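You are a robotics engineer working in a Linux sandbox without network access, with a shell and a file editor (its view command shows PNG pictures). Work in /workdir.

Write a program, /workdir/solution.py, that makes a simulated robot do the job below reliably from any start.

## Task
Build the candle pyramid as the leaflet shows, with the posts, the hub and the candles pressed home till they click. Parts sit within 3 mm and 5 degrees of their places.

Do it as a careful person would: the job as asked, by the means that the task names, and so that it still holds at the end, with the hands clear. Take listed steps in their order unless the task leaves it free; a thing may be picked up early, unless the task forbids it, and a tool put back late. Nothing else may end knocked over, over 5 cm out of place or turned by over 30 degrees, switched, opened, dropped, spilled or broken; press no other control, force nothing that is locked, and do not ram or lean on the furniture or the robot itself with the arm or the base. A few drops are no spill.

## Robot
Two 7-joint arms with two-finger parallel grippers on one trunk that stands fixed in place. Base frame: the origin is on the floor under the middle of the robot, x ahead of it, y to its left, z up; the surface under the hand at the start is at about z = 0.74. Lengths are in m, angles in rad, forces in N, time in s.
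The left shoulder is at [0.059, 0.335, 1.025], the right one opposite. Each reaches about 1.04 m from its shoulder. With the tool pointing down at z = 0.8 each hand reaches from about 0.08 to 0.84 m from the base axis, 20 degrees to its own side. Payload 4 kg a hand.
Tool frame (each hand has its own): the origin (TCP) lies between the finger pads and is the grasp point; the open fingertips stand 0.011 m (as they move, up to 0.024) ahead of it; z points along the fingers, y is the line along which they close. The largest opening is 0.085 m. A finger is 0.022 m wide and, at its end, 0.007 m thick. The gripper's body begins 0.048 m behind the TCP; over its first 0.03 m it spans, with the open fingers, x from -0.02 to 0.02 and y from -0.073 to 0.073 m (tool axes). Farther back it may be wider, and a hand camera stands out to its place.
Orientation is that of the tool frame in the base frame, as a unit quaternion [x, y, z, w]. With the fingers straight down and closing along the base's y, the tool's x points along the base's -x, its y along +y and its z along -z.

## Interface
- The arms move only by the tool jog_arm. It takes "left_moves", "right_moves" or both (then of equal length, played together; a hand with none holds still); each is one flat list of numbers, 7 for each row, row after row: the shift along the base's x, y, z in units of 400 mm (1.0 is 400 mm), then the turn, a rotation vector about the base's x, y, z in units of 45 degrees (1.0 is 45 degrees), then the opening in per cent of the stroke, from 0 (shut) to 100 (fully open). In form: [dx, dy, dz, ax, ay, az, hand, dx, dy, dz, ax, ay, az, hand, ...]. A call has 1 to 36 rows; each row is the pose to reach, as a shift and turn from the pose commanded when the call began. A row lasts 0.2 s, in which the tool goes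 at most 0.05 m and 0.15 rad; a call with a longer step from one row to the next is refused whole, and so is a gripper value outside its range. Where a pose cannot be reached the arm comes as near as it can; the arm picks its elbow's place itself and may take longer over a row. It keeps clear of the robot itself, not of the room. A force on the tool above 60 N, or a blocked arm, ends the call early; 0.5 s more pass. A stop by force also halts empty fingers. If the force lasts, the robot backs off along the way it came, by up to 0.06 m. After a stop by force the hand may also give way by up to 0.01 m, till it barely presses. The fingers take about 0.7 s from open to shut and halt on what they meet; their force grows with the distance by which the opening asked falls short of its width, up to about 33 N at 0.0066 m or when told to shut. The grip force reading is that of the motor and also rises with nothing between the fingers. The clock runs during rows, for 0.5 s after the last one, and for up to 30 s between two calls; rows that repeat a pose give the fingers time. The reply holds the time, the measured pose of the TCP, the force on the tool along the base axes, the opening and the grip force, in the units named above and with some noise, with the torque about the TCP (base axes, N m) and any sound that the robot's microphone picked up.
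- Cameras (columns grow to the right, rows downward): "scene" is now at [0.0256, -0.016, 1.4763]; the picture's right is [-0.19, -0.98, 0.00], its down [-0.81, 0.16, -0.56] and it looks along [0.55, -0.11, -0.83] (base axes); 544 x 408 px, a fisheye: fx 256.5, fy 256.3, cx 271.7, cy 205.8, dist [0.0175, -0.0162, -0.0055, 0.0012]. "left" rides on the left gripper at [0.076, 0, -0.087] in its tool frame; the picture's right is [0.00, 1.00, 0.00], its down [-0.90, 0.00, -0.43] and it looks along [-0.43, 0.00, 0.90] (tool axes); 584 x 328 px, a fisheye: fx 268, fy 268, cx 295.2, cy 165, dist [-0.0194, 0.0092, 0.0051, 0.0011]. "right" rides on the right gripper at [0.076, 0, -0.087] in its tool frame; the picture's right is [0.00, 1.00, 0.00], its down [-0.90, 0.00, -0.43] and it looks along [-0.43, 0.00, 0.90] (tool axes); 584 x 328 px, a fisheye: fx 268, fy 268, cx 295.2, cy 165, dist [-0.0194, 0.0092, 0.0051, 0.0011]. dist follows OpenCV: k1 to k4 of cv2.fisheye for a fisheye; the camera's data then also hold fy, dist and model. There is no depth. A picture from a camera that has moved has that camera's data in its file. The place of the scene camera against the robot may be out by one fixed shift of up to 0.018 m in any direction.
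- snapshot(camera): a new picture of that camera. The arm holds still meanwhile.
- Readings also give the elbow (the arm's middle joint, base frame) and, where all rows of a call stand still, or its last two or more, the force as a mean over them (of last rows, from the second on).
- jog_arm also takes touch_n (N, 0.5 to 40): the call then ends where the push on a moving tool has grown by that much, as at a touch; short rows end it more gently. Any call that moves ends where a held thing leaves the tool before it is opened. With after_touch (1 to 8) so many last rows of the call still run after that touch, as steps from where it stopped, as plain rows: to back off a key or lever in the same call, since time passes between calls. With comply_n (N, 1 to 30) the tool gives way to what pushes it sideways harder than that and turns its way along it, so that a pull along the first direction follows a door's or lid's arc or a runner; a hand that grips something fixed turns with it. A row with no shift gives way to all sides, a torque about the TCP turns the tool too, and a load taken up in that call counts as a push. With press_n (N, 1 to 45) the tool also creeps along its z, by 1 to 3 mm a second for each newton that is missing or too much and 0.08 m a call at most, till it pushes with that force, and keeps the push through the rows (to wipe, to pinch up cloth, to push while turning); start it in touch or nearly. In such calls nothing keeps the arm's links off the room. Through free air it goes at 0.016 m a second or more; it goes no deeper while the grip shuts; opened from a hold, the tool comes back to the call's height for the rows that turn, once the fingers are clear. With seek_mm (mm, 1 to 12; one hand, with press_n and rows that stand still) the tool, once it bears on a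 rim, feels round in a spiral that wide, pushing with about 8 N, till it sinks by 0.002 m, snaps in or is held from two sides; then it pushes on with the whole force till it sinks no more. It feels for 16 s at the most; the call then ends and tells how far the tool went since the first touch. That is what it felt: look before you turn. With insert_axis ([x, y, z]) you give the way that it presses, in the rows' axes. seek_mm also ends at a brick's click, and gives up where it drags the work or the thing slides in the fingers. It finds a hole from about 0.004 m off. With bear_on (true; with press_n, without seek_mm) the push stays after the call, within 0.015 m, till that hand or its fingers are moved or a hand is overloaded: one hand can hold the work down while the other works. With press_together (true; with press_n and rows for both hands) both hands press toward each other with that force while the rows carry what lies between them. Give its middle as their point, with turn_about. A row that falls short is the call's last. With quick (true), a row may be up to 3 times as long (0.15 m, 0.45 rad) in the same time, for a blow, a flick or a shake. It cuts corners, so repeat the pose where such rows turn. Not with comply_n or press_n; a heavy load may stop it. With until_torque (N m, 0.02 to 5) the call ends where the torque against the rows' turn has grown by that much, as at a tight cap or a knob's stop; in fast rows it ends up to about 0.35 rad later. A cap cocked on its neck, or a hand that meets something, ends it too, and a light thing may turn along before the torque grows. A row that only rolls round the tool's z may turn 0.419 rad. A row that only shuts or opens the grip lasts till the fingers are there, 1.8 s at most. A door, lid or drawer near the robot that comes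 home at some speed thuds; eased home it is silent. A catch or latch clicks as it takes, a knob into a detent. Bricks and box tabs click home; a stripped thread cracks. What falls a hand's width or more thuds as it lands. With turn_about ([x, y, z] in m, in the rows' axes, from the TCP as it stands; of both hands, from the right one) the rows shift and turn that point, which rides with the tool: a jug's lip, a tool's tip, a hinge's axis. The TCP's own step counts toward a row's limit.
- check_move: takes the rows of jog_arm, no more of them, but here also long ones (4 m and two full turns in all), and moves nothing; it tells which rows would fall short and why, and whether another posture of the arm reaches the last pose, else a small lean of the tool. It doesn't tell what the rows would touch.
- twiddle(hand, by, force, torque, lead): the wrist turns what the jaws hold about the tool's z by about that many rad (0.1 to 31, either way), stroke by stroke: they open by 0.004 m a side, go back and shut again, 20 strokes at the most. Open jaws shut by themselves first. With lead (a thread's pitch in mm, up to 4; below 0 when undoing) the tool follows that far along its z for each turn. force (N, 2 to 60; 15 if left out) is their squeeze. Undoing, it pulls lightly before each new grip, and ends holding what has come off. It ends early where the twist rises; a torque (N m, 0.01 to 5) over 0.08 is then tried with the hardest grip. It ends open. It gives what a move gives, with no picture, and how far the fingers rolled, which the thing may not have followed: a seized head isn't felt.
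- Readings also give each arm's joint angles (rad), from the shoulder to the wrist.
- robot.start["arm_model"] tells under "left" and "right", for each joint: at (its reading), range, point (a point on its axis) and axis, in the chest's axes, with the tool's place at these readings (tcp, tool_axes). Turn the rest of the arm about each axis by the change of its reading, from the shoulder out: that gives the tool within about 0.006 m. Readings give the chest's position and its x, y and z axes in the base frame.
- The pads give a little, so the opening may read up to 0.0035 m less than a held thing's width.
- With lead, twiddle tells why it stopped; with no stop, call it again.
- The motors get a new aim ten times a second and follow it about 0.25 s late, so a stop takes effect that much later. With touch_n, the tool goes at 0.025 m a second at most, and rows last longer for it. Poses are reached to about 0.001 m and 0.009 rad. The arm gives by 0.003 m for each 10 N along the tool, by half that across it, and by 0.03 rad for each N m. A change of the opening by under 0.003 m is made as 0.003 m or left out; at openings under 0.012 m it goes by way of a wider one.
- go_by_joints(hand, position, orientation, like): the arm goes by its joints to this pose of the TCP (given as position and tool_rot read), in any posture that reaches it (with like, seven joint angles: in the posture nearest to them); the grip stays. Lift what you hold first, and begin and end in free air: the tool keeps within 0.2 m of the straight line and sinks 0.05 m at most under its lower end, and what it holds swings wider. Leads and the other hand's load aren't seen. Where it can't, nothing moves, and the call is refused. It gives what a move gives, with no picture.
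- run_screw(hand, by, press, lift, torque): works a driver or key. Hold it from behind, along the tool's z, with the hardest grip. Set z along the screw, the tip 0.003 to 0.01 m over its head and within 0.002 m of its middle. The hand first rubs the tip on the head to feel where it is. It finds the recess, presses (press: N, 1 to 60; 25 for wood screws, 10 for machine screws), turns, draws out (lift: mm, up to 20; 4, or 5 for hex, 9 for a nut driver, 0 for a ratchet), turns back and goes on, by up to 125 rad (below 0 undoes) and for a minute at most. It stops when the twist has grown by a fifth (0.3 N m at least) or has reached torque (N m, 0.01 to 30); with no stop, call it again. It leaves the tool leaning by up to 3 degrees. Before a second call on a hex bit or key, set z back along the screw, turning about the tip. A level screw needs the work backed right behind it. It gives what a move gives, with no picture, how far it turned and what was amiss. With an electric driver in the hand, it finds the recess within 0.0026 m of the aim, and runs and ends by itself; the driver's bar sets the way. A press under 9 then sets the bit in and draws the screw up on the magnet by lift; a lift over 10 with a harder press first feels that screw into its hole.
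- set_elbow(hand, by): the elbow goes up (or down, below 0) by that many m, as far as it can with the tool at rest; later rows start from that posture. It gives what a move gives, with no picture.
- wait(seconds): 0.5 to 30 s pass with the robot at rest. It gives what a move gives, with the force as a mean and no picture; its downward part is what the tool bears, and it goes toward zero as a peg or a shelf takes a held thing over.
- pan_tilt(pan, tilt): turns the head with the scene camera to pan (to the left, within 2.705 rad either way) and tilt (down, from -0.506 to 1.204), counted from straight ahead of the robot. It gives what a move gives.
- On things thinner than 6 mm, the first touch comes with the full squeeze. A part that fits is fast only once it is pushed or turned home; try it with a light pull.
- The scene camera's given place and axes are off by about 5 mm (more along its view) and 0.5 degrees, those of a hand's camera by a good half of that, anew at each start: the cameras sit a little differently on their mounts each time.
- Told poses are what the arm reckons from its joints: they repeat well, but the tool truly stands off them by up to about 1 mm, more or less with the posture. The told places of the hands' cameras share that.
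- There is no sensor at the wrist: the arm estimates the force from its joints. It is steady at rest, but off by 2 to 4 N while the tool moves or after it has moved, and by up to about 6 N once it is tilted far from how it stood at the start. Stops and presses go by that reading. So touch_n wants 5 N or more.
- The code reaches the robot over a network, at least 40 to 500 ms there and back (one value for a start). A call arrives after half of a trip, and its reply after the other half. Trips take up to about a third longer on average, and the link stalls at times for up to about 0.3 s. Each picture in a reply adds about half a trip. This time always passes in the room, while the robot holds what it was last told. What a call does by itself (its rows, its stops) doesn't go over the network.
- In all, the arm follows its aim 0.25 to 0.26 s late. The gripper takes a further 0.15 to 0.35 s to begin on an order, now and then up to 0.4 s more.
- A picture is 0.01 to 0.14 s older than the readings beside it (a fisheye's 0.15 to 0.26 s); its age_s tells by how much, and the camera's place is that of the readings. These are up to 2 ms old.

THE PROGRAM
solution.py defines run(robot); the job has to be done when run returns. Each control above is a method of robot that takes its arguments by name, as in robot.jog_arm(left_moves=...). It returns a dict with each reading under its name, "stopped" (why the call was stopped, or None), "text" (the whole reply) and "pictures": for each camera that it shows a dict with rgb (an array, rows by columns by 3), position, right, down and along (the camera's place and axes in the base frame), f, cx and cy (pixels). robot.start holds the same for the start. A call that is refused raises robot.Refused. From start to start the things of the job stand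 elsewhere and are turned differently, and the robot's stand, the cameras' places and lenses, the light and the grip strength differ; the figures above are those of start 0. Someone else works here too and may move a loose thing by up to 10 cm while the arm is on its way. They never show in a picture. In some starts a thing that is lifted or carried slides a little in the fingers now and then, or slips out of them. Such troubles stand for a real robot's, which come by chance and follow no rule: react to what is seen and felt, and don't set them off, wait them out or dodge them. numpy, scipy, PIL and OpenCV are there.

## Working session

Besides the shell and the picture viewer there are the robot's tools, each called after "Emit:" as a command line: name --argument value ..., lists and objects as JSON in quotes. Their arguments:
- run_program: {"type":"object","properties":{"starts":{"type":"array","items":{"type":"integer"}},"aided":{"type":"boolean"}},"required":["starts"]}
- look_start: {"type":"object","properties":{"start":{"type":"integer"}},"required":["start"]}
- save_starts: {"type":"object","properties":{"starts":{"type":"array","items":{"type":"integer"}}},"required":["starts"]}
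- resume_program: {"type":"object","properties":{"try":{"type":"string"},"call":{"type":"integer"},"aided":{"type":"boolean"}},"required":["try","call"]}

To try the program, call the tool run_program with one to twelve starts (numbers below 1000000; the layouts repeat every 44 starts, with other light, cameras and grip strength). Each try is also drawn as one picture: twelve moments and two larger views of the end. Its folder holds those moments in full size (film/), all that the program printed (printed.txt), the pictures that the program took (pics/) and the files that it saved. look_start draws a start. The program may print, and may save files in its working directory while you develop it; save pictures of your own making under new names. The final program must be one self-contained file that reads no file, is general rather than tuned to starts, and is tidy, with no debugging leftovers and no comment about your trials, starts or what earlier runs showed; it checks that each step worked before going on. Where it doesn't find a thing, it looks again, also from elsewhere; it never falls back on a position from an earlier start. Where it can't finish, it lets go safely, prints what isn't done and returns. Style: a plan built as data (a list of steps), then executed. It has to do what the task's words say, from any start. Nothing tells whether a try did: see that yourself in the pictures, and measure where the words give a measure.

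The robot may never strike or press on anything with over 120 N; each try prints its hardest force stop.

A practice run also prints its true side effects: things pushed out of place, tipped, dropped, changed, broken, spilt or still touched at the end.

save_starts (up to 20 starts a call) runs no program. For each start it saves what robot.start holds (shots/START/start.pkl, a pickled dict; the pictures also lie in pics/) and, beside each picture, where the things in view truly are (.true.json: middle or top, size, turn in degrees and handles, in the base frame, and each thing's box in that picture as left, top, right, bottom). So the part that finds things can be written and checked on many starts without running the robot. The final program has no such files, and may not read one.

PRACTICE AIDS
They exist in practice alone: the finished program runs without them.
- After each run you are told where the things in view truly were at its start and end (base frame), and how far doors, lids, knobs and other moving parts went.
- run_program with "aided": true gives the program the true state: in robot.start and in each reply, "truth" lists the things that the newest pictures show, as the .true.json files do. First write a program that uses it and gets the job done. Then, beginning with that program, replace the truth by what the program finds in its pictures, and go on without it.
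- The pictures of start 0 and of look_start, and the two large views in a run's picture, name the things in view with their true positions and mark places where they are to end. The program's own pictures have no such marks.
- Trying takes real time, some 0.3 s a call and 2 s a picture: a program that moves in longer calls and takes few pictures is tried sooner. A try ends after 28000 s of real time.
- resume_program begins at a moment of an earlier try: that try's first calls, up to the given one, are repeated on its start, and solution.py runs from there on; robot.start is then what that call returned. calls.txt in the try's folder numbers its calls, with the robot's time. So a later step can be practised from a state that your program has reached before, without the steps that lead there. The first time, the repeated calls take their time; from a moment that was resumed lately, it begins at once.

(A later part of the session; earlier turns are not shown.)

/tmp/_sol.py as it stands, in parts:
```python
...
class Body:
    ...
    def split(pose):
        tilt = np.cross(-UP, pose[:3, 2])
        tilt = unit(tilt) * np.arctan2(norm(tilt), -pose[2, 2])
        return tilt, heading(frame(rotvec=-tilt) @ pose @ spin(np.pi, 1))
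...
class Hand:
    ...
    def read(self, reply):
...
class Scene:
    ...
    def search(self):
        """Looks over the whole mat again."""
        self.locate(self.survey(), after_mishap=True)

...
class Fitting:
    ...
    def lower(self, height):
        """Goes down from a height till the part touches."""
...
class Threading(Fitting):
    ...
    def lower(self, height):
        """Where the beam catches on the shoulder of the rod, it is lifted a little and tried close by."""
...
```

```bash
cd /workdir/dev; cat src/70_scene.py src/50_hand.py
```

```text
# ---------------------------------------------------------------- the workplace

OVER_ALL = 1.07     # at this height the hands pass over everything
# Where the left hand stands for pictures of the whole mat: x, y, yaw, pitch.  The right hand mirrors it.
SURVEY = [(0.40, 0.40, 35, 10), (0.58, 0.22, 30, 20), (0.56, 0.05, 90, 5), (0.56, 0.33, 90, 0),
          (0.60, 0.30, 180, -5), (0.42, 0.20, 180, 0), (0.56, 0.44, 270, 0), (0.56, 0.12, 270, 0)]
NEAR_LOOK, WIDE_LOOK = (0.2, 0.04), (0.3, 0.16)     # the camera's distance and the radius searched
MOUNT_PLAY = np.array([3 * MM] * 3 + [0.3 * DEG] * 3)


class NoView(Trouble):
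    """A hand finds no place from which to look at something."""


def aimed_at(point, yaw, pitch, distance):
    """The tool pose whose camera looks at a point."""
    tool = tool_down(yaw, pitch)
    camera = tool @ CAMERA_IN_TOOL
    return placed(tool, point - camera[:3, 2] * distance - camera[:3, 3])


class Scene:
    """The two hands, and all that is known about the things on the mat."""

    def __init__(self, robot):
        self.hands = [Hand(robot, "left"), Hand(robot, "right")]
        self.bodies = []
        self.table = None
        self.floor = OVER_ALL - 0.05
        self.surveys = 0
        self.base_turn = 0.0        # how far the hands have turned the base
        self.letdowns = Counter()   # how often a hand had a mishap with a grip, and with a part
        self.dragged = []           # where the fingertips have begun to drag things
        DEV["scene"] = self  #DEV

    def named(self, name):
        return [body for body in self.bodies if body.name == name]

    @property
    def base(self):
        return self.named("base")[0]

    def without(self, *some):
        return [body for body in self.bodies if body not in some]

    def other(self, hand):
        return self.hands[hand is self.hands[0]]

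    def nearer(self, body):
        return min(self.hands, key=lambda hand: norm(body.middle - hand.shoulder))

    def room(self, hand):
        other = self.other(hand)
        return Room(self.without(hand.load) + (other.limbs() if other.load else other.limbs()[1:2]), self.floor)

    def travel(self, hand, pose):
        if hand.stuck or hand.flipped:
            self.unwind(hand)
        room = self.room(hand)
        for margin in (WIDE_BERTH, 14 * MM, 6 * MM):
            if way := room.route(hand, pose, margin):
                if margin < WIDE_BERTH: note("NARROW", margin * 1000)  #DEV
                return hand.follow(way)
        hand.stuck = True
        raise Trouble(f"there is no free way for the {hand.side} hand")

    def park(self, hand):
        if gap(hand.pose, hand.home)[0] > 0.04:
            self.travel(hand, hand.home)

    def unwind(self, hand):
        """Brings an arm back to its usual posture, by way of a place high over the table."""
        room, inward = self.room(hand), unit((hand.shoulder - hand.pose[:3, 3]) * (1, 1, 0))
        for level_out, distance in product((0, 0.5), (0, 0.08, 0.2)):
            tilt = frame(rotvec=level_out * np.cross(UP, hand.pose[:3, 2]))
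            high = placed(tilt @ hand.pose, (*(hand.pose[:3, 3] + inward * distance)[:2], OVER_ALL + 0.03))
            if hand.pose[2, 3] < OVER_ALL and (way := room.route(hand, high) or room.route(hand, high, 6 * MM)):
                with suppress(Trouble):
                    hand.follow(way)
        hand.stuck = False
        if hand.pose[2, 3] > OVER_ALL - 0.07:
            hand.straighten()

    def use(self, hand):
        """Clears the air over the table for one hand, unless the other holds something there."""
        if self.other(hand).load is None:
            self.park(self.other(hand))
        if hand.load is None:
            if hand.stuck or hand.flipped or hand.joints[1] < 0 or abs(hand.joints[0]) > 2.2:
                self.unwind(hand)
            hand.raise_elbow()

    def pictures(self, hand, body, count, distance=0.2, point=None, earlier=()):
        """Views of a body from near by, from sides other than those of the earlier views."""
        self.use(hand)
        point, other = body.middle if point is None else point, self.other(hand)
        limbs = other.limbs() if other.load else []
        room, others = self.room(hand), self.without(body, hand.load) + limbs
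        targets = carry(body.pose, samples(body.shape)[0][::3])
        poses = [(10 * extra + abs(pitch - 10) / 40, aimed_at(point, yaw * DEG, pitch * DEG, distance + extra))
                 for yaw, pitch, extra in product(range(0, 360, 20), range(-35, 41, 15), (0, 0.04, 0.1))]
        poses = [(cost + hand.strain(pose), pose) for cost, pose in poses
                 if hand.strain(pose) < 0.9 and hand.sign * (wrist_of(pose) - wrist_of(other.pose))[1] > 0.17]
        views = list(earlier)

        def toil(pose):
            alike = max([(pose @ CAMERA_IN_TOOL)[:3, 2] @ view.pose[:3, 2] for view in views], default=0)
            return 10 * max(alike - 0.7, 0) + gap(hand.pose, pose)[0] + 0.2 * abs(hand.posture(pose)[3] - hand.roll)

        def hindrance(pose):
            if room.leeway(hand, pose) < 0.025:
                return np.inf
            return 3 * (1 - in_sight(targets, carry(pose, CAMERA_IN_TOOL[:3, 3]), others).mean())

        for _ in range(count):
            best = islice(ranked([(cost + toil(pose), pose) for cost, pose in poses], hindrance), 6)
            way = next(filter(None, (room.route(hand, pose) for _, pose in best)), None)
            if way is None:
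                self.park(hand)
                raise NoView(f"the {hand.side} hand cannot get a view of the {body.name}")
            hand.follow(way)
            views.append(hand.look())
            views[-1].carried += limbs
        return views

    def survey(self):
        """Pictures of the whole mat from high above, from other places each time."""
        views = []
        shift, swing = polar(0.06 * min(self.surveys, 1), 2.4 * self.surveys), (0, 35, -35)[self.surveys % 3]
        self.surveys += 1
        for hand in self.hands:
            self.use(hand)
            hand.grip = FULL_OPENING
            for x, y, yaw, pitch in SURVEY:
                usual = placed(tool_down(hand.sign * yaw * DEG, pitch * DEG), (x, hand.sign * y, OVER_ALL))
                varied = placed(spin(swing * DEG) @ usual, usual[:3, 3] + (*shift, 0))
                if way := self.room(hand).route(hand, varied if hand.strain(varied) < 0.9 else usual):
                    hand.follow(way)
                    views.append(hand.look())
        return views

    def calibrate(self, base, views, reaches):
        """Finds how each camera sits on its hand, from views of the base."""
        for hand in self.hands:
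            mine = [view for view in views if view.hand is hand]
            base.pose = placed(spin(heading(base.pose)), (*base.pose[:2, 3], TABLE_Z))
            fit({base: freedom(frame(base.pose[:3, 3]), 5, 0.01, 0.01, 5)}, mine, self.bodies, reaches, MOUNT_PLAY)
            note("mount", hand.side, diff(np.eye(4), hand.mount_error), show(base.pose), base.support)  #DEV

    def discover(self):
        """Finds the base, calibrates the cameras on it, and finds the things on the mat."""
        for hand in self.hands:
            hand.straighten()
        views = []
        for _ in range(3):
            views += self.survey()
            plan = Floorplan(views)
            self.table = plan.table()
            rough = plan.matches(plan.guesses("base", KINDS["base"].rests, self.table), 4)
            if rough:
                self.calibrate(rough[0], views, (10, 6, 3, 2))
                self.locate(views, after_mishap=False)
                if all(len(self.named(name)) == kind.count for name, kind in KINDS.items()):
                    break
        if not self.named("base"):
            raise Trouble("the base is not to be seen")
        self.floor = TABLE_Z
        for hand in self.hands[::-1]:
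            views += self.pictures(hand, self.base, 4, 0.21)
        self.calibrate(self.base, views, (4, 2, 2))

    def locate(self, views, after_mishap):
        """Finds all that is not built into the pyramid; what is missed is sought again when the rest is known."""
        built = [body for body in self.bodies if after_mishap and (body.carrier or body.name == "base")]
        plan = Floorplan(views, built)
        for name, kind in list(KINDS.items()) * 2:
            count = kind.count - sum(body.name == name for body in plan.known)
            hints = [body for body in self.named(name) if body not in built]
            found = plan.identify(name, kind.rests + (kind.falls if after_mishap else []), count, self.table, hints)
            if count and (after_mishap or len(found) < count or min(b.merit for b in found) < 0.85): note("locate", name, count, [(round(float(b.merit), 2), round(lean(b.pose) / DEG)) for b in found])  #DEV
        self.bodies = plan.known

    def search(self):
        """Looks over the whole mat again."""
        self.locate(self.survey(), after_mishap=True)

    def seek(self, body, hand, distance, radius):
        """Looks for a body within a radius of where it was.  Tells whether it is there."""
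        kind, centre = KINDS[body.name], body.middle[:2]
        views = self.pictures(hand, body, 3, distance)
        others = [other for other in self.without(body) if not other.rides_on(body)]
        plan = Floorplan(views, others, centre + np.array([[-1], [1]]) * (radius + 2 * kind.shape.radius + 0.02))
        hints = [body] + near_misses(body)
        found = plan.identify(body.name, kind.rests + kind.falls, 1, centre + circle(radius + 0.02), hints)
        note("examine", body.name, *[(diff(body.pose, b.pose), round(lean(b.pose) / DEG), round(float(b.support), 2), round(float(b.contrast), 2)) for b in found])  #DEV
        if not found or (found[0].merit < 0.82 and norm(found[0].middle - body.middle) > 6 * MM):
            return False
        body.pose, body.slack = found[0].pose, found[0].slack
        dev_state("examine " + body.name); dev_truth(body)  #DEV
        return True

    def examine(self, part, hand):
        """Measures a loose part from near by.  If it has gone, looks around there and then over the whole mat."""
        before, was_lost = part.middle, part.lost
        try:
            near = self.seek(part, hand, *NEAR_LOOK)
            there = near or self.seek(part, hand, *WIDE_LOOK)
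        except NoView:
            near = there = False
        if not there:
            self.bodies.remove(part)
            self.search()
            raise Trouble(f"the {part.name} was not to be seen where it had been")
        moved, part.lost = norm(part.middle - before), False
        part.witnesses = [hand] + part.witnesses * (not was_lost) if near and moved < 12 * MM else []
        if not near and not was_lost and moved > 0.02:
            self.search()


# ---------------------------------------------------------------- arms

UPPER_ARM, FOREARM, WRIST_TO_TCP, FULL_REACH = 0.42, 0.314, 0.3095, 0.72
SHOULDER = np.array([0.059, 0.335, 0])     # the left one, from the chest
CAMERA_IN_TOOL = frame((0.075, 0, -0.086), (-0.349, -0.349, 1.542))


def wrist_of(pose):
    return pose[:3, 3] - pose[:3, 2] * WRIST_TO_TCP


def line(start, end, step=0.04, turn_step=0.12, winding=0):
    """Poses from start to end; the tool's heading makes so many extra full turns on the way."""
    def split(pose):
        tilt = np.cross(-UP, pose[:3, 2])
        tilt = unit(tilt) * np.arctan2(norm(tilt), -pose[2, 2])
        return tilt, heading(frame(rotvec=-tilt) @ pose @ spin(np.pi, 1))
    (tilt0, yaw0), (tilt1, yaw1) = split(start), split(end)
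    shift, yaw = end[:3, 3] - start[:3, 3], wrap(yaw1 - yaw0) + 2 * np.pi * winding
    count = int(np.ceil(max(norm(shift) / step, (abs(yaw) + norm(tilt1 - tilt0)) / turn_step, 1)))
    return [frame(start[:3, 3] + shift * t, tilt0 + (tilt1 - tilt0) * t) @ tool_down(yaw0 + yaw * t)
            for t in np.arange(1, count + 1) / count]


class Hand:
    """One arm with its gripper and its camera."""

    def __init__(self, robot, side):
        self.robot, self.side = robot, side
        self.sign = 1 if side == "left" else -1
        self.shoulder = robot.start["chest position"] + SHOULDER * (1, self.sign, 1)
        self.home = placed(tool_down(self.sign * 60 * DEG), (0.36, self.sign * 0.56, 1.1))
        self.mount_error = np.eye(4)
        self.grip = FULL_OPENING
        self.load = None
        self.clicks = 0
        self.stuck = False      # a joint has come to its end
        self.read(robot.start)

    def read(self, reply):
        def mine(name):
            return np.array(reply[f"{self.side}_{name}"])
        self.pose = frame(mine("position"), Rotation.from_quat(mine("tool_rot")).as_rotvec())
        self.opening, self.force = float(mine("opening")), mine("ft_force")
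        self.joints, self.elbow = mine("joint angles"), mine("elbow")
        self.flipped = self.joints[5] < -0.2    # the wrist is bent the other way round
        self.roll = self.posture(self.pose)[3] if self.flipped else np.pi - self.sign * self.joints[6]
        heard = reply["text"].partition("heard")[2]
        self.clicks += "snap" in heard or "click" in heard
        return reply

    def fingers(self):
        return Body("fingers", finger_shape(round(self.opening / MM)), self.pose)

    def limbs(self):
        wrist = wrist_of(self.pose)
        toward = Rotation.align_vectors([self.elbow - wrist], [UP])[0].as_rotvec()
        return [self.fingers(), Body("wrist", wrist_shape(), self.pose), Body("arm", forearm_shape(), frame(wrist, toward))]

    def imagined(self, pose, opening, load=None):
        """This hand as it would be at another pose."""
        ghost = copy.copy(self)
        ghost.pose, ghost.roll, ghost.load = pose, self.posture(pose)[3], load
        ghost.grip = ghost.opening = opening
        return ghost

    def rows(self, poses):
        return [float(number) for pose in poses
                for number in (*(pose[:3, 3] - self.pose[:3, 3]) / 0.4, *turn_between(self.pose, pose) / (45 * DEG),
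                               np.clip(100 * self.grip / FULL_OPENING, 0, 100))]

    def call(self, control, **arguments):
        try:
            return self.read(control(**arguments))
        except self.robot.Refused as refusal:
            raise Trouble(f"the {self.side} arm refused: {refusal}") from None

    def play(self, poses, **options):
        reply = self.call(self.robot.jog_arm, **{f"{self.side}_moves": self.rows(poses)}, **options)
        dev_move(self, poses, options, reply)  #DEV
        return reply

    def follow(self, poses, **options):
        """Goes through the poses and comes to rest at the last."""
        poses = list(poses) + [poses[-1]] * 2
        while poses:
            some, poses = poses[:24], poses[24:]
            stopped = self.play(some, **options)["stopped"]
            distance, angle = gap(self.pose, some[-1])
            if stopped or distance > 6 * MM or angle > 2.5 * DEG:
                self.stuck = not stopped
                raise Trouble(f"the {self.side} hand did not get there ({stopped or 'out of reach'})")

    def glide(self, pose, step=0.02, **options):
        self.follow(line(self.pose, pose, step), **options)

        self.grip = opening
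        self.play([self.pose] * 2)

    def straighten(self):
        """Goes home from high in the air, into the posture that the reach is reckoned for."""
        high, self.stuck = self.home[:3, 3] + UP * 0.03, False
        like = [-0.64, 0.2, 0, 1.4, 0, 1.5, self.sign * (np.pi - self.posture(self.home)[3])]
        for share in (0, 0.3, 0.6):
            start = self.pose[:3, 3] + (high - self.pose[:3, 3]) * (share, share, 1)
            self.play(line(self.pose, placed(self.pose, start), 0.03))
            with suppress(Trouble):
                return self.call(self.robot.go_by_joints, hand=self.side, position=high.tolist(), like=like,
                                 orientation=Rotation.from_matrix(self.home[:3, :3]).as_quat().tolist())
        raise Trouble(f"the {self.side} arm finds no way home")

    def raise_elbow(self):
        sag = self.posture(self.pose)[1][2] - self.elbow[2]
        if sag > 0.02:
            self.call(self.robot.set_elbow, hand=self.side, by=float(sag))
            note("elbow", sag, self.posture(self.pose)[1][2] - self.elbow[2])  #DEV

    def look(self):
        reply = self.robot.snapshot(camera=self.side)
        DEV["truth"] = reply.get("truth")  #DEV
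        picture = reply["pictures"][self.side]
        view = View(picture, self, [self.fingers()])
        dev_view(view, picture)  #DEV
        return view

    def posture(self, pose):
        """With the elbow up: the arm's stretch, the elbow, the wrist's bend and its roll (0 to a full turn)."""
        wrist = wrist_of(pose)
        stretch, way = norm(wrist - self.shoulder), unit(wrist - self.shoulder)
        cosine = np.clip((UPPER_ARM ** 2 + stretch ** 2 - FOREARM ** 2) / (2 * UPPER_ARM * stretch), -1, 1)
        elbow = self.shoulder + UPPER_ARM * (cosine * way + np.sqrt(1 - cosine ** 2) * unit(UP - way * way[2]))
        x, y, z = unit(wrist - elbow) @ pose[:3, :3]
        return stretch, elbow, np.arccos(z), np.arctan2(-y, -x) % (2 * np.pi)

    def strain(self, pose):
        """How near a pose is to the arm's limits; 1 or more is out of reach."""
        stretch, _, bend, roll = self.posture(pose)
        ahead, across, _ = wrist_of(pose) - self.shoulder * (1, -1, 1)      # from the other shoulder
        margins = ((FULL_REACH - stretch) / 0.08, (stretch - 0.31) / 0.06,
                   (ahead - 0.05) / 0.1, (np.hypot(ahead, across) - 0.15) / 0.06,
                   (1.98 - bend) / 0.25, (bend - 0.3) / 0.3, (min(roll, 2 * np.pi - roll) - 0.4) / 0.5)
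        return max(1 - min(margins), 0)

    def effort(self, pose, *others):
        """A cost for working at a pose and at others close by."""
        strain = self.strain(pose) if pose[2, 2] < -0.25 else 1
        strain = max(strain, *map(self.strain, others)) if strain < 1 else 1
        if strain >= 1:
            return np.inf
        return (4 * strain ** 2 + 0.5 * np.arccos(np.clip(-pose[2, 2], -1, 1)) + norm(pose[:2, 3] - self.shoulder[:2])
                + 0.1 * abs(self.posture(pose)[3] - np.pi))

    def reaches(self, pose):
        stretch, _, bend, _ = self.posture(pose)
        return 0.29 < stretch < FULL_REACH + 8 * MM and 0.22 < bend < 2.02

    def can_follow(self, poses):
        """Whether the arm reaches the poses without winding its wrist to the stop."""
        rolls = np.unwrap([self.roll] + [self.posture(pose)[3] for pose in [self.pose] + poses])[1:]
        wound = np.abs(rolls - np.pi)
        return wound.max() < max(np.pi - 0.3, wound[0] + 0.05) and wound[-1] < np.pi and all(map(self.reaches, poses))
```

```bash
cd /workdir/dev; cat src/10_frames.py src/15_dev.py src/26_kinds.py src/30_view.py src/40_fit.py
```

```text
"""Builds the candle pyramid of the leaflet with two arms and their hand cameras.

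Every part is found by its colours, measured by fitting its outline to the
pictures, measured again in the fingers, set or pressed into its place and
then checked.  Lengths are in metres, except where shapes are drawn (mm).
"""
import copy
import heapq
from collections import Counter, namedtuple
from contextlib import suppress
from functools import lru_cache, partial
from itertools import islice, product

import cv2
import numpy as np
from scipy.spatial import cKDTree
from scipy.spatial.transform import Rotation

MM = 0.001
DEG = np.pi / 180
UP = np.array([0.0, 0.0, 1.0])
NO_OFFSET = np.zeros(3)
TABLE_Z = 0.74


class Trouble(Exception):
    """A step did not go as it should."""


def ranked(options, surcharge):
    """Yields (cost, item) options by their cost with a surcharge, which is worked out only where it matters."""
    options = list(options)
    heap = sorted((cost, False, i) for i, (cost, _) in enumerate(options))
    while heap and np.isfinite(heap[0][0]):
        cost, final, i = heapq.heappop(heap)
        if final:
            yield cost, options[i][1]
        else:
            heapq.heappush(heap, (cost + surcharge(options[i][1]), True, i))


def cheapest(options, surcharge):
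    return next(ranked(options, surcharge), (np.inf, None))


# ---------------------------------------------------------------- frames

def frame(position=(0, 0, 0), rotvec=(0, 0, 0)):
    pose = np.eye(4)
    pose[:3, :3] = Rotation.from_rotvec(rotvec).as_matrix()
    pose[:3, 3] = position
    return pose


def spin(angle, axis=2):
    """A turn about one of the three axes."""
    return frame(rotvec=np.eye(3)[axis] * angle)


def inverse(pose):
    return np.linalg.inv(pose)


def carry(pose, points):
    return np.asarray(points) @ pose[:3, :3].T + pose[:3, 3]


def shifted(pose, by):
    return frame(by) @ pose


def placed(pose, position):
    return shifted(pose, np.asarray(position) - pose[:3, 3])


def turn_between(start, end):
    return Rotation.from_matrix(end[:3, :3] @ start[:3, :3].T).as_rotvec()


def gap(one, other):
    """The distance and the angle between two poses."""
    return norm(one[:3, 3] - other[:3, 3]), norm(turn_between(one, other))


def heading(pose):
    return np.arctan2(pose[1, 0], pose[0, 0])


def lean(pose):
    return np.arccos(np.clip(pose[2, 2], -1, 1))


def wrap(angle, period=2 * np.pi):
    return (angle + period / 2) % period - period / 2


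def norm(vectors):
    return np.linalg.norm(vectors, axis=-1)


def unit(vectors):
    return vectors / (norm(vectors)[..., None] + 1e-12)


def polar(radius, angle):
    return np.stack([radius * np.cos(angle), radius * np.sin(angle)], -1)


def tool_down(yaw, pitch=0.0):
    """Fingers down.  The camera looks toward yaw; pitch swings the fingertips that way."""
    return spin(yaw) @ spin(np.pi - pitch, 1)


import pickle, time, warnings  #DEV
warnings.filterwarnings("ignore", "Gimbal")  #DEV
T0 = time.time()  #DEV
np.set_printoptions(suppress=True, linewidth=200, precision=1)  #DEV
DEV = dict(views=[], truth=None, time=0, scene=None, out=open('notes.txt', 'w') if __name__ != 'lib' else None)  #DEV
def note(*a):  #DEV
    print(f"[{DEV['time']:.0f}|{time.time() - T0:.0f}|{time.process_time():.0f}]", *[f"{x:.2f}" if isinstance(x, (float, np.floating)) else x for x in a], file=DEV["out"], flush=True)  #DEV
def show(pose):  #DEV
    return f"{pose[:3, 3] * 1000}{Rotation.from_matrix(pose[:3, :3]).as_euler('ZYX', degrees=True)}"  #DEV
def diff(a, b):  #DEV
    return f"{(b[:3, 3] - a[:3, 3]) * 1000}{turn_between(a, b) / DEG}"  #DEV
def dev_move(hand, poses, options, reply):  #DEV
    DEV["time"] = reply["time"]  #DEV
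    extra = [l for l in reply["text"].split("\n") if not l.startswith(("left_", "right_", "chest", "head", "time", "truth", "stopped"))]  #DEV
    note("   mv", hand.side[0], len(poses), hand.pose[:3, 3] * 1000, "err", diff(poses[-1], hand.pose), "w", hand.opening * 1000, "F", hand.force, "q", hand.joints, options or "", (reply["stopped"] or "")[:75], *[e[:300] for e in extra if "joints allow" not in e])  #DEV
def dev_view(view, picture):  #DEV
    view.index = len(DEV["views"])  #DEV
    DEV["views"].append(dict(picture, hand=view.hand.side, tool=view.hand.pose, opening=view.hand.opening, truth=DEV["truth"], tag="", rgb=cv2.imencode(".png", picture["rgb"])[1]))  #DEV
    dev_state()  #DEV
def dev_state(tag=None):  #DEV
    v = DEV["views"][-1]  #DEV
    v["tag"] = tag or v["tag"]  #DEV
    scene = DEV["scene"]  #DEV
    if scene:  #DEV
        v["bodies"] = [(b.name, b.pose) for b in scene.bodies]  #DEV
        v["mount"] = [h.mount_error for h in scene.hands if h.side == v["hand"]][0]  #DEV
def dev_save():  #DEV
    pickle.dump(DEV["views"], open("log.pkl", "wb"))  #DEV
def report(tag, b, before):  #DEV
    note(tag, b.name, diff(before, b.pose), "sup", b.support, b.contrast, b.seen); dev_state(tag + " " + b.name)  #DEV
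def dev_truth(part):  #DEV
    some = [t for t in DEV["truth"] or [] if part.name in t["name"]]  #DEV
    if some:  #DEV
        t = min(some, key=lambda t: norm(t["centre"] - part.middle))  #DEV
        if norm(t["centre"] - part.middle) < 0.04: note("TRUTH", part.name, (t["centre"] - part.middle) * 1000, "yaw", t["yaw"], round(heading(part.pose) / DEG), "tilt", t["tilt"], lean(part.pose) / DEG)  #DEV
def dev_final():  #DEV
    T = {}  #DEV
    for v in DEV["views"][-4:]:  #DEV
        for t in v["truth"] or []: T[t["name"], *np.round(t["centre"], 2)] = f'{t["name"].split()[-1]}:{t["centre"][2] * 1000:.0f}/{t["tilt"]}'  #DEV
    note("FINAL", *sorted(T.values()))  #DEV
# ---------------------------------------------------------------- how things lie

Rest = namedtuple("Rest", "pose yaws slack")
# rests are the ways in which things of a kind are laid out, falls those in which they may land when dropped.
Kind = namedtuple("Kind", "shape count rests falls", defaults=[[]])
# How far a thing may be off a first guess: sideways, in height (both mm) and in tilt (degrees).
FLAT, RACKED, TUMBLED, PROPPED = (5, 0.3, 0.2), (5, 2, 0.7), (6, 3, 6), (30, 0.1, 0.2)


def rest(slack, z=0, pitch=0, roll=0, every=360, period=360):
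    """A way to lie on the mat, and the headings to try it in."""
    pose = frame(UP * z * MM) @ spin(pitch * DEG, 1) @ spin(roll * DEG, 0)
    return Rest(pose, np.arange(0, period, every) * DEG, slack)


def tumbled(*ways, lifts=(0, 22)):
    """Ways to lie after a fall, on the mat and on top of a rack or the base."""
    return [rest(TUMBLED, z + lift, *more) for lift in lifts for z, *more in ways]


UPRIGHT = (0,)
ON_SIDE = {"spindle": (51.7, 104.5), "post": (10, 90), "candle": (6.9, 90), "snowman": (13, 95), "tree": (13.2, 98.5)}
VANE_WAYS = [(13, 11, -30, 10), (6.3, -5.6, -77, 10), (12.8, 0, 167, 10)]
KINDS = {
    "leaflet": Kind(leaflet_shape(), 1, [Rest(np.eye(4), np.arange(-50, 51, 5) * DEG, PROPPED)]),
    "base": Kind(base_shape(), 1, [rest(FLAT, every=8, period=180)]),
    "long rack": Kind(rack_shape(250, 70, 18), 1, [rest(FLAT, every=5, period=180)]),
    "rack": Kind(rack_shape(170, 48, 21), 3, [rest(FLAT, every=6, period=180)]),
    "beam": Kind(beam_shape(), 1, [rest(FLAT, every=6, period=180)],
                 tumbled((0, 0, 0, 6, 180), (13, 0, 90, 6, 180), (12, 8, 0, 6))),
    "hub": Kind(hub_shape(), 1, [rest(FLAT)], tumbled(UPRIGHT, (11, 17, 0, 45), (33, 155, 0, 30))),
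    "spindle": Kind(spindle_shape(), 1, [rest(RACKED, 3)], tumbled((*ON_SIDE["spindle"], 0, 8), (0.6, 24, 0, 15))),
    "post": Kind(post_shape(), 2, [rest(RACKED, 5)], tumbled((*ON_SIDE["post"], 0, 6), (10, 82, 0, 6), (32, 98, 0, 6))),
    "candle": Kind(candle_shape(), 4, [rest(RACKED, 4)], [rest(FLAT), *tumbled((*ON_SIDE["candle"], 0, 10))]),
    "snowman": Kind(snowman_shape(), 1, [rest(FLAT)], tumbled(UPRIGHT, (*ON_SIDE["snowman"], 0, 12))),
    "tree": Kind(tree_shape(), 2, [rest(FLAT)], tumbled(UPRIGHT, (*ON_SIDE["tree"], 0, 12))),
    "vane": Kind(vane_shape(), 6, tumbled(*VANE_WAYS, (22, 0, 0, 10), (13.5, 2, 2, 10), lifts=[0]),
                 tumbled((12, 0, 128.5, 10), (6.7, -8, 90, 10), lifts=[0]) + tumbled(*VANE_WAYS, lifts=[22])),
}


# ---------------------------------------------------------------- pictures

class View:
    """One picture of a fisheye camera, with the hand that took it and what that carried in front of it."""

    def __init__(self, picture, hand, carried):
        axes = np.column_stack([picture["right"], picture["down"], picture["along"]])
        self.told = frame(picture["position"], Rotation.from_matrix(axes).as_rotvec())
        self.hand, self.carried = hand, carried
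        self.focal = np.array([picture["f"], picture["fy"]])
        self.centre = np.array([picture["cx"], picture["cy"]])
        self.dist = np.array(picture["dist"])
        self.rgb = cv2.GaussianBlur(picture["rgb"].astype(np.float32), (0, 0), 0.6)
        self.size = np.array(self.rgb.shape[1::-1])
        self.colours = colour_chances(self.rgb)

    @property
    def pose(self):
        return self.told @ self.hand.mount_error

    def project(self, points):
        local = carry(inverse(self.pose), points)
        radius = np.hypot(local[..., 0], local[..., 1]) + 1e-12
        angle = np.minimum(np.arctan2(radius, local[..., 2]), 1.4)
        bent = angle * np.polyval([*self.dist[::-1], 1], angle * angle)
        return local[..., :2] * (bent / radius)[..., None] * self.focal + self.centre

    def covers(self, pixels, margin=3):
        inside = ((pixels > margin) & (pixels < self.size - 1 - margin)).all(-1)
        return inside & (norm((pixels - self.centre) / self.focal) < 1.02)

    def silhouette(self, body):
        """The pixels that a body takes up, with a small margin."""
        flat = (np.indices(self.size[::-1] // 2)[::-1].transpose(1, 2, 0) * 2 + 0.5 - self.centre) / self.focal
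        angles = np.linspace(0, 1.4, 50)
        angle = np.interp(norm(flat), angles * np.polyval([*self.dist[::-1], 1], angles ** 2), angles)
        camera = inverse(body.pose) @ self.pose
        far = carry(camera, 2 * np.dstack([unit(flat) * np.sin(angle)[..., None], np.cos(angle)]))
        mask = body.shape.may_hide(far, camera[:3, 3])
        mask[mask] = body.shape.hides(far[mask], camera[:3, 3])
        return cv2.dilate(mask.repeat(2, 0).repeat(2, 1).astype(np.uint8), np.ones((3, 3))) > 0

    @staticmethod
    def sample(image, pixels):
        grid = pixels.astype(np.float32).reshape(-1, pixels.shape[-2], 2)
        values = cv2.remap(image, grid, None, cv2.INTER_LINEAR, borderMode=cv2.BORDER_REPLICATE)
        return values.reshape(pixels.shape[:-1] + image.shape[2:])

    def chance(self, colour, pixels):
        return self.sample(self.colours[colour], pixels) / np.float32(255)


# ---------------------------------------------------------------- fitting outlines to pictures

class Body:
    """A thing with a shape and a pose; it may ride on a hand or on another body."""

    def __init__(self, name, shape, pose, slack=TUMBLED):
        self.name, self.shape, self.slack = name, shape, slack
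        self.carrier, self.local = None, pose
        self.support = 0.0      # the share of its outline that the last fit found
        self.contrast = 0.0     # how well that outline parts its colour from other colours
        self.seen = 0           # how many points of its outline were in sight
        self.lost = False       # it has moved and has to be found again
        self.witnesses = []     # the hands that have measured it from near by, as it lies now
        self.clicked = False

    @property
    def pose(self):
        return self.local if self.carrier is None else self.carrier.pose @ self.local

    @pose.setter
    def pose(self, pose):
        self.local = pose if self.carrier is None else inverse(self.carrier.pose) @ pose

    def ride_on(self, carrier):
        pose, self.carrier = self.pose, carrier
        self.pose = pose

    def rides_on(self, other):
        return self.carrier is other or (isinstance(self.carrier, Body) and self.carrier.rides_on(other))

    @property
    def middle(self):
        return carry(self.pose, self.shape.middle)

    @property
    def merit(self):
        return self.support + self.contrast

    @property
    def evidence(self):
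        """Ranks poses of one thing in the same views; an outline that shows more of the thing counts for more."""
        return self.seen * (self.merit - 0.6)

    def points(self):
        return carry(self.pose, self.shape.skin)


def in_sight(points, eye, bodies):
    """Which of the points none of the bodies hides from the eye."""
    keep = np.ones(len(points), bool)
    for body in bodies:
        back = inverse(body.pose)
        targets, source = carry(back, points[keep]), carry(back, eye)
        if body.shape.may_hide(targets, source).any():
            keep[keep] = ~body.shape.hides(targets, source)
    return keep


def visible_outline(body, view, others):
    """The outline of a body as far as a view shows it."""
    eye = view.pose[:3, 3]
    rows = body.shape.outline(carry(inverse(body.pose), eye))
    rotation = body.pose[:3, :3].T
    points, tangents, outs = carry(body.pose, rows[:, :3]), rows[:, 3:6] @ rotation, rows[:, 6:9] @ rotation
    pixels = view.project(points)
    probes = points + rows[:, 11:14] @ rotation * 0.4 * MM
    keep = view.covers(pixels) & (norm(np.cross(tangents, unit(eye - points))) > 0.3)
    keep[keep] = in_sight(probes[keep], eye, [body, *view.carried] + [b for b in others if b is not body])
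    points, pixels = points[keep], pixels[keep]
    along = view.project(points + tangents[keep] * 0.1 * MM) - pixels
    normals = unit(along[:, ::-1] * (1, -1))
    outward = view.project(points + outs[keep] * 0.1 * MM) - pixels
    normals *= np.where((outward * normals).sum(1) < 0, -1, 1)[:, None]
    return points, pixels, normals, rows[keep, 9].astype(int), rows[keep, 10] > 0


def edge_candidates(view, pixels, normals, colours, boundary, reach):
    """For each outline point the three likeliest edges along its normal: offsets, merits, colour steps."""
    offsets = np.arange(-reach - 2.5, reach + 2.6, 0.5)
    lines = pixels[:, None] + normals[:, None] * offsets[:, None]
    side = normals[:, None, ::-1] * (0.8, -0.8)
    rgb = (view.sample(view.rgb, lines + side) + view.sample(view.rgb, lines - side)) / 2
    step = norm(rgb[:, 6:-2] - rgb[:, 2:-6])
    light = rgb.sum(2)
    own = (1.5 - 1.7 * light / (light.max(1, keepdims=True) + 1)).clip(0, 1)
    for colour in np.unique(colours[colours != HOLE]):
        own[colours == colour] = view.chance(colour, lines[colours == colour])
    inner, outer = own[:, :-8], own[:, 8:]
    match = np.where(boundary[:, None], inner * (1 - 0.7 * outer), 0.3 * inner * outer)
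    merit = step / (step + 25) * (0.12 + 0.88 * match)
    left, middle, right = step[:, :-2], step[:, 1:-1], step[:, 2:]
    merit = np.where((middle > left) & (middle >= right) & (middle > 7), merit[:, 1:-1], 0)
    exact = offsets[5:-5] + 0.25 * (left - right) / np.minimum(left - 2 * middle + right, -1e-6)
    best = np.argsort(-merit, 1)[:, :3]
    return [np.take_along_axis(a, best, 1) for a in (exact, merit, (inner - outer)[:, 1:-1])]


def pixel_rates(view, points, pixels, normals):
    """How far outline points move along their normals in the picture as they move in space."""
    moved = view.project(points[:, None] + np.eye(3) * 0.1 * MM) - pixels[:, None]
    return (moved * normals[:, None]).sum(2) / (0.1 * MM)


def motion_rates(rates, points, about):
    """The same for a shift and a turn in the frame about."""
    axes = about[:3, :3]
    return np.hstack([rates @ axes, np.cross(points - about[:3, 3], rates) @ axes])


def fit(freedoms, views, others=(), reaches=(8, 4, 2), mount=None):
    """Moves bodies till their outlines lie on the pictures' edges.

    freedoms maps each body to (a frame, six standard deviations of its shift
    and turn in that frame).  With mount (six deviations) the camera's place
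    on the hand is fitted as well.
    """
    bodies = list(freedoms)
    scene = bodies + [b for b in others if b not in freedoms]
    starts = [b.pose for b in bodies]
    hand = views[0].hand
    mount_start = hand.mount_error
    scale = np.concatenate([freedoms[b][1] for b in bodies] + ([] if mount is None else [mount]))
    state = np.zeros(len(scale))
    for reach in reaches:
        blocks = []
        for i, body in enumerate(bodies):
            for view in views:
                points, pixels, normals, colours, boundary = visible_outline(body, view, scene)
                if len(points) < 3:
                    continue
                rates = pixel_rates(view, points, pixels, normals)
                rows = np.zeros((len(points), len(scale)))
                rows[:, 6 * i:6 * i + 6] = motion_rates(rates, points, freedoms[body][0])
                if mount is not None:
                    rows[:, -6:] = -motion_rates(rates, points, view.pose)
                found = edge_candidates(view, pixels, normals, colours, boundary, reach)
                blocks.append((rows * scale, *found, boundary, np.full(len(points), i)))
        if not blocks:
            for body in bodies:
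                body.support = body.contrast = body.seen = 0
            return
        rows, offsets, merits, steps, boundary, owner = (np.concatenate(c) for c in zip(*blocks))
        change = np.zeros(len(scale))
        for width in np.geomspace(max(reach / 2, 0.7), max(reach / 6, 0.5), 6):
            misses = offsets - (rows @ change)[:, None]
            likely = merits * np.exp(-0.5 * (misses / width) ** 2)
            total = likely.sum(1) + 1e-9
            weights = total / (total + 0.15) / max(width, 1.0) ** 2
            normal = rows.T @ (rows * weights[:, None]) + np.eye(len(scale))
            pull = rows.T @ (weights * (likely * misses).sum(1) / total) - state - change
            change += np.linalg.solve(normal, pull)
        state += change
        for i, body in enumerate(bodies):
            about, move = freedoms[body][0], (state * scale)[6 * i:6 * i + 6]
            body.pose = about @ frame(move[:3], move[3:]) @ inverse(about) @ starts[i]
        if mount is not None:
            hand.mount_error = mount_start @ frame((state * scale)[-6:-3], (state * scale)[-3:])
    near = np.exp(-0.5 * ((offsets - (rows @ change)[:, None]) / 0.8) ** 2) * (merits > 0)
    for i, body in enumerate(bodies):
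        mine = (owner == i) & boundary
        body.seen = int(mine.sum())
        body.support = near.max(1)[mine].sum() / max(body.seen, 1)
        body.contrast = (near * steps.clip(0)).max(1)[mine].sum() / max(body.seen, 1)


def freedom(about, shift, rise, tilt, turn):
    """How far a thing is free to move across and along a frame's z (mm), and to tilt and turn (degrees)."""
    return about, np.array([shift * MM, shift * MM, rise * MM, tilt * DEG, tilt * DEG, turn * DEG])
```

```bash
cd /workdir/runs; python3 - <<'E'
import re,glob,collections
import numpy as np
H=collections.defaultdict(list)
for f in sorted(glob.glob('02[6-9]_*/notes.txt')):
    L=open(f).read().split('\n')
    for i,l in enumerate(L):
        if ' TOUCH ' in l:
            m=re.search(r'TOUCH (\w+) \(.*?\) \[(.*?)\]',l)
            if not m: continue
            z=float(m.group(2).split()[2]); st='touch' in L[i-1].split('}')[-1].lower() or len(L[i-1].split('}')[-1].strip())>3
            H[m.group(1)].append((z,st,f.split('/')[0]))
for k,v in H.items():
    z=np.array([a[0] for a in v]); print(k,len(z),np.percentile(z,[0,2,10,50,90,100]).round(1), 'no stop:',[(a[0],a[2]) for a in v if not a[1]], 'low', [(a[0],a[2]) for a in v if a[0]<-4.5])
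E
```

```text
spindle 44 [-1.  -0.7 -0.5  0.3  2.5 16.9] no stop: [] low []
tree 97 [-2.5 -2.1 -1.4 -0.3  4.5  6. ] no stop: [] low []
snowman 40 [-4.8 -4.6 -3.7 -2.4 -0.8 -0.3] no stop: [(-3.9, '026_start15'), (-2.7, '026_start22'), (-3.4, '026_start27'), (-3.6, '026_start28'), (-4.6, '027_start27'), (-3.5, '027_start30'), (-3.6, '027_start32'), (-4.8, '027_start33'), (-3.8, '028_start31'), (-3.1, '028_start33'), (-3.6, '029_start55'), (-3.2, '029_start62')] low [(-4.6, '027_start27'), (-4.8, '027_start33')]
post 89 [ 0.7  0.9  1.3  2.2 12.  14.4] no stop: [] low []
beam 87 [-0.3 -0.2  0.1 38.8 51.4 52. ] no stop: [] low []
candle 205 [-7.4 -0.4  0.8  2.1 10.1 14.7] no stop: [(-7.4, '029_start47')] low [(-7.4, '029_start47')]
hub 36 [-1.  -0.9 -0.4  0.   0.7  0.9] no stop: [] low []
vane 244 [-3.  -2.1 -0.9  0.1 11.8 17. ] no stop: [(-3.0, '027_start32'), (-2.1, '028_start27'), (-1.8, '029_start49'), (-2.6, '029_start55'), (-2.8, '029_start55'), (-2.2, '029_start61'), (-1.0, '029_start62'), (-0.9, '029_start65')] low []
```

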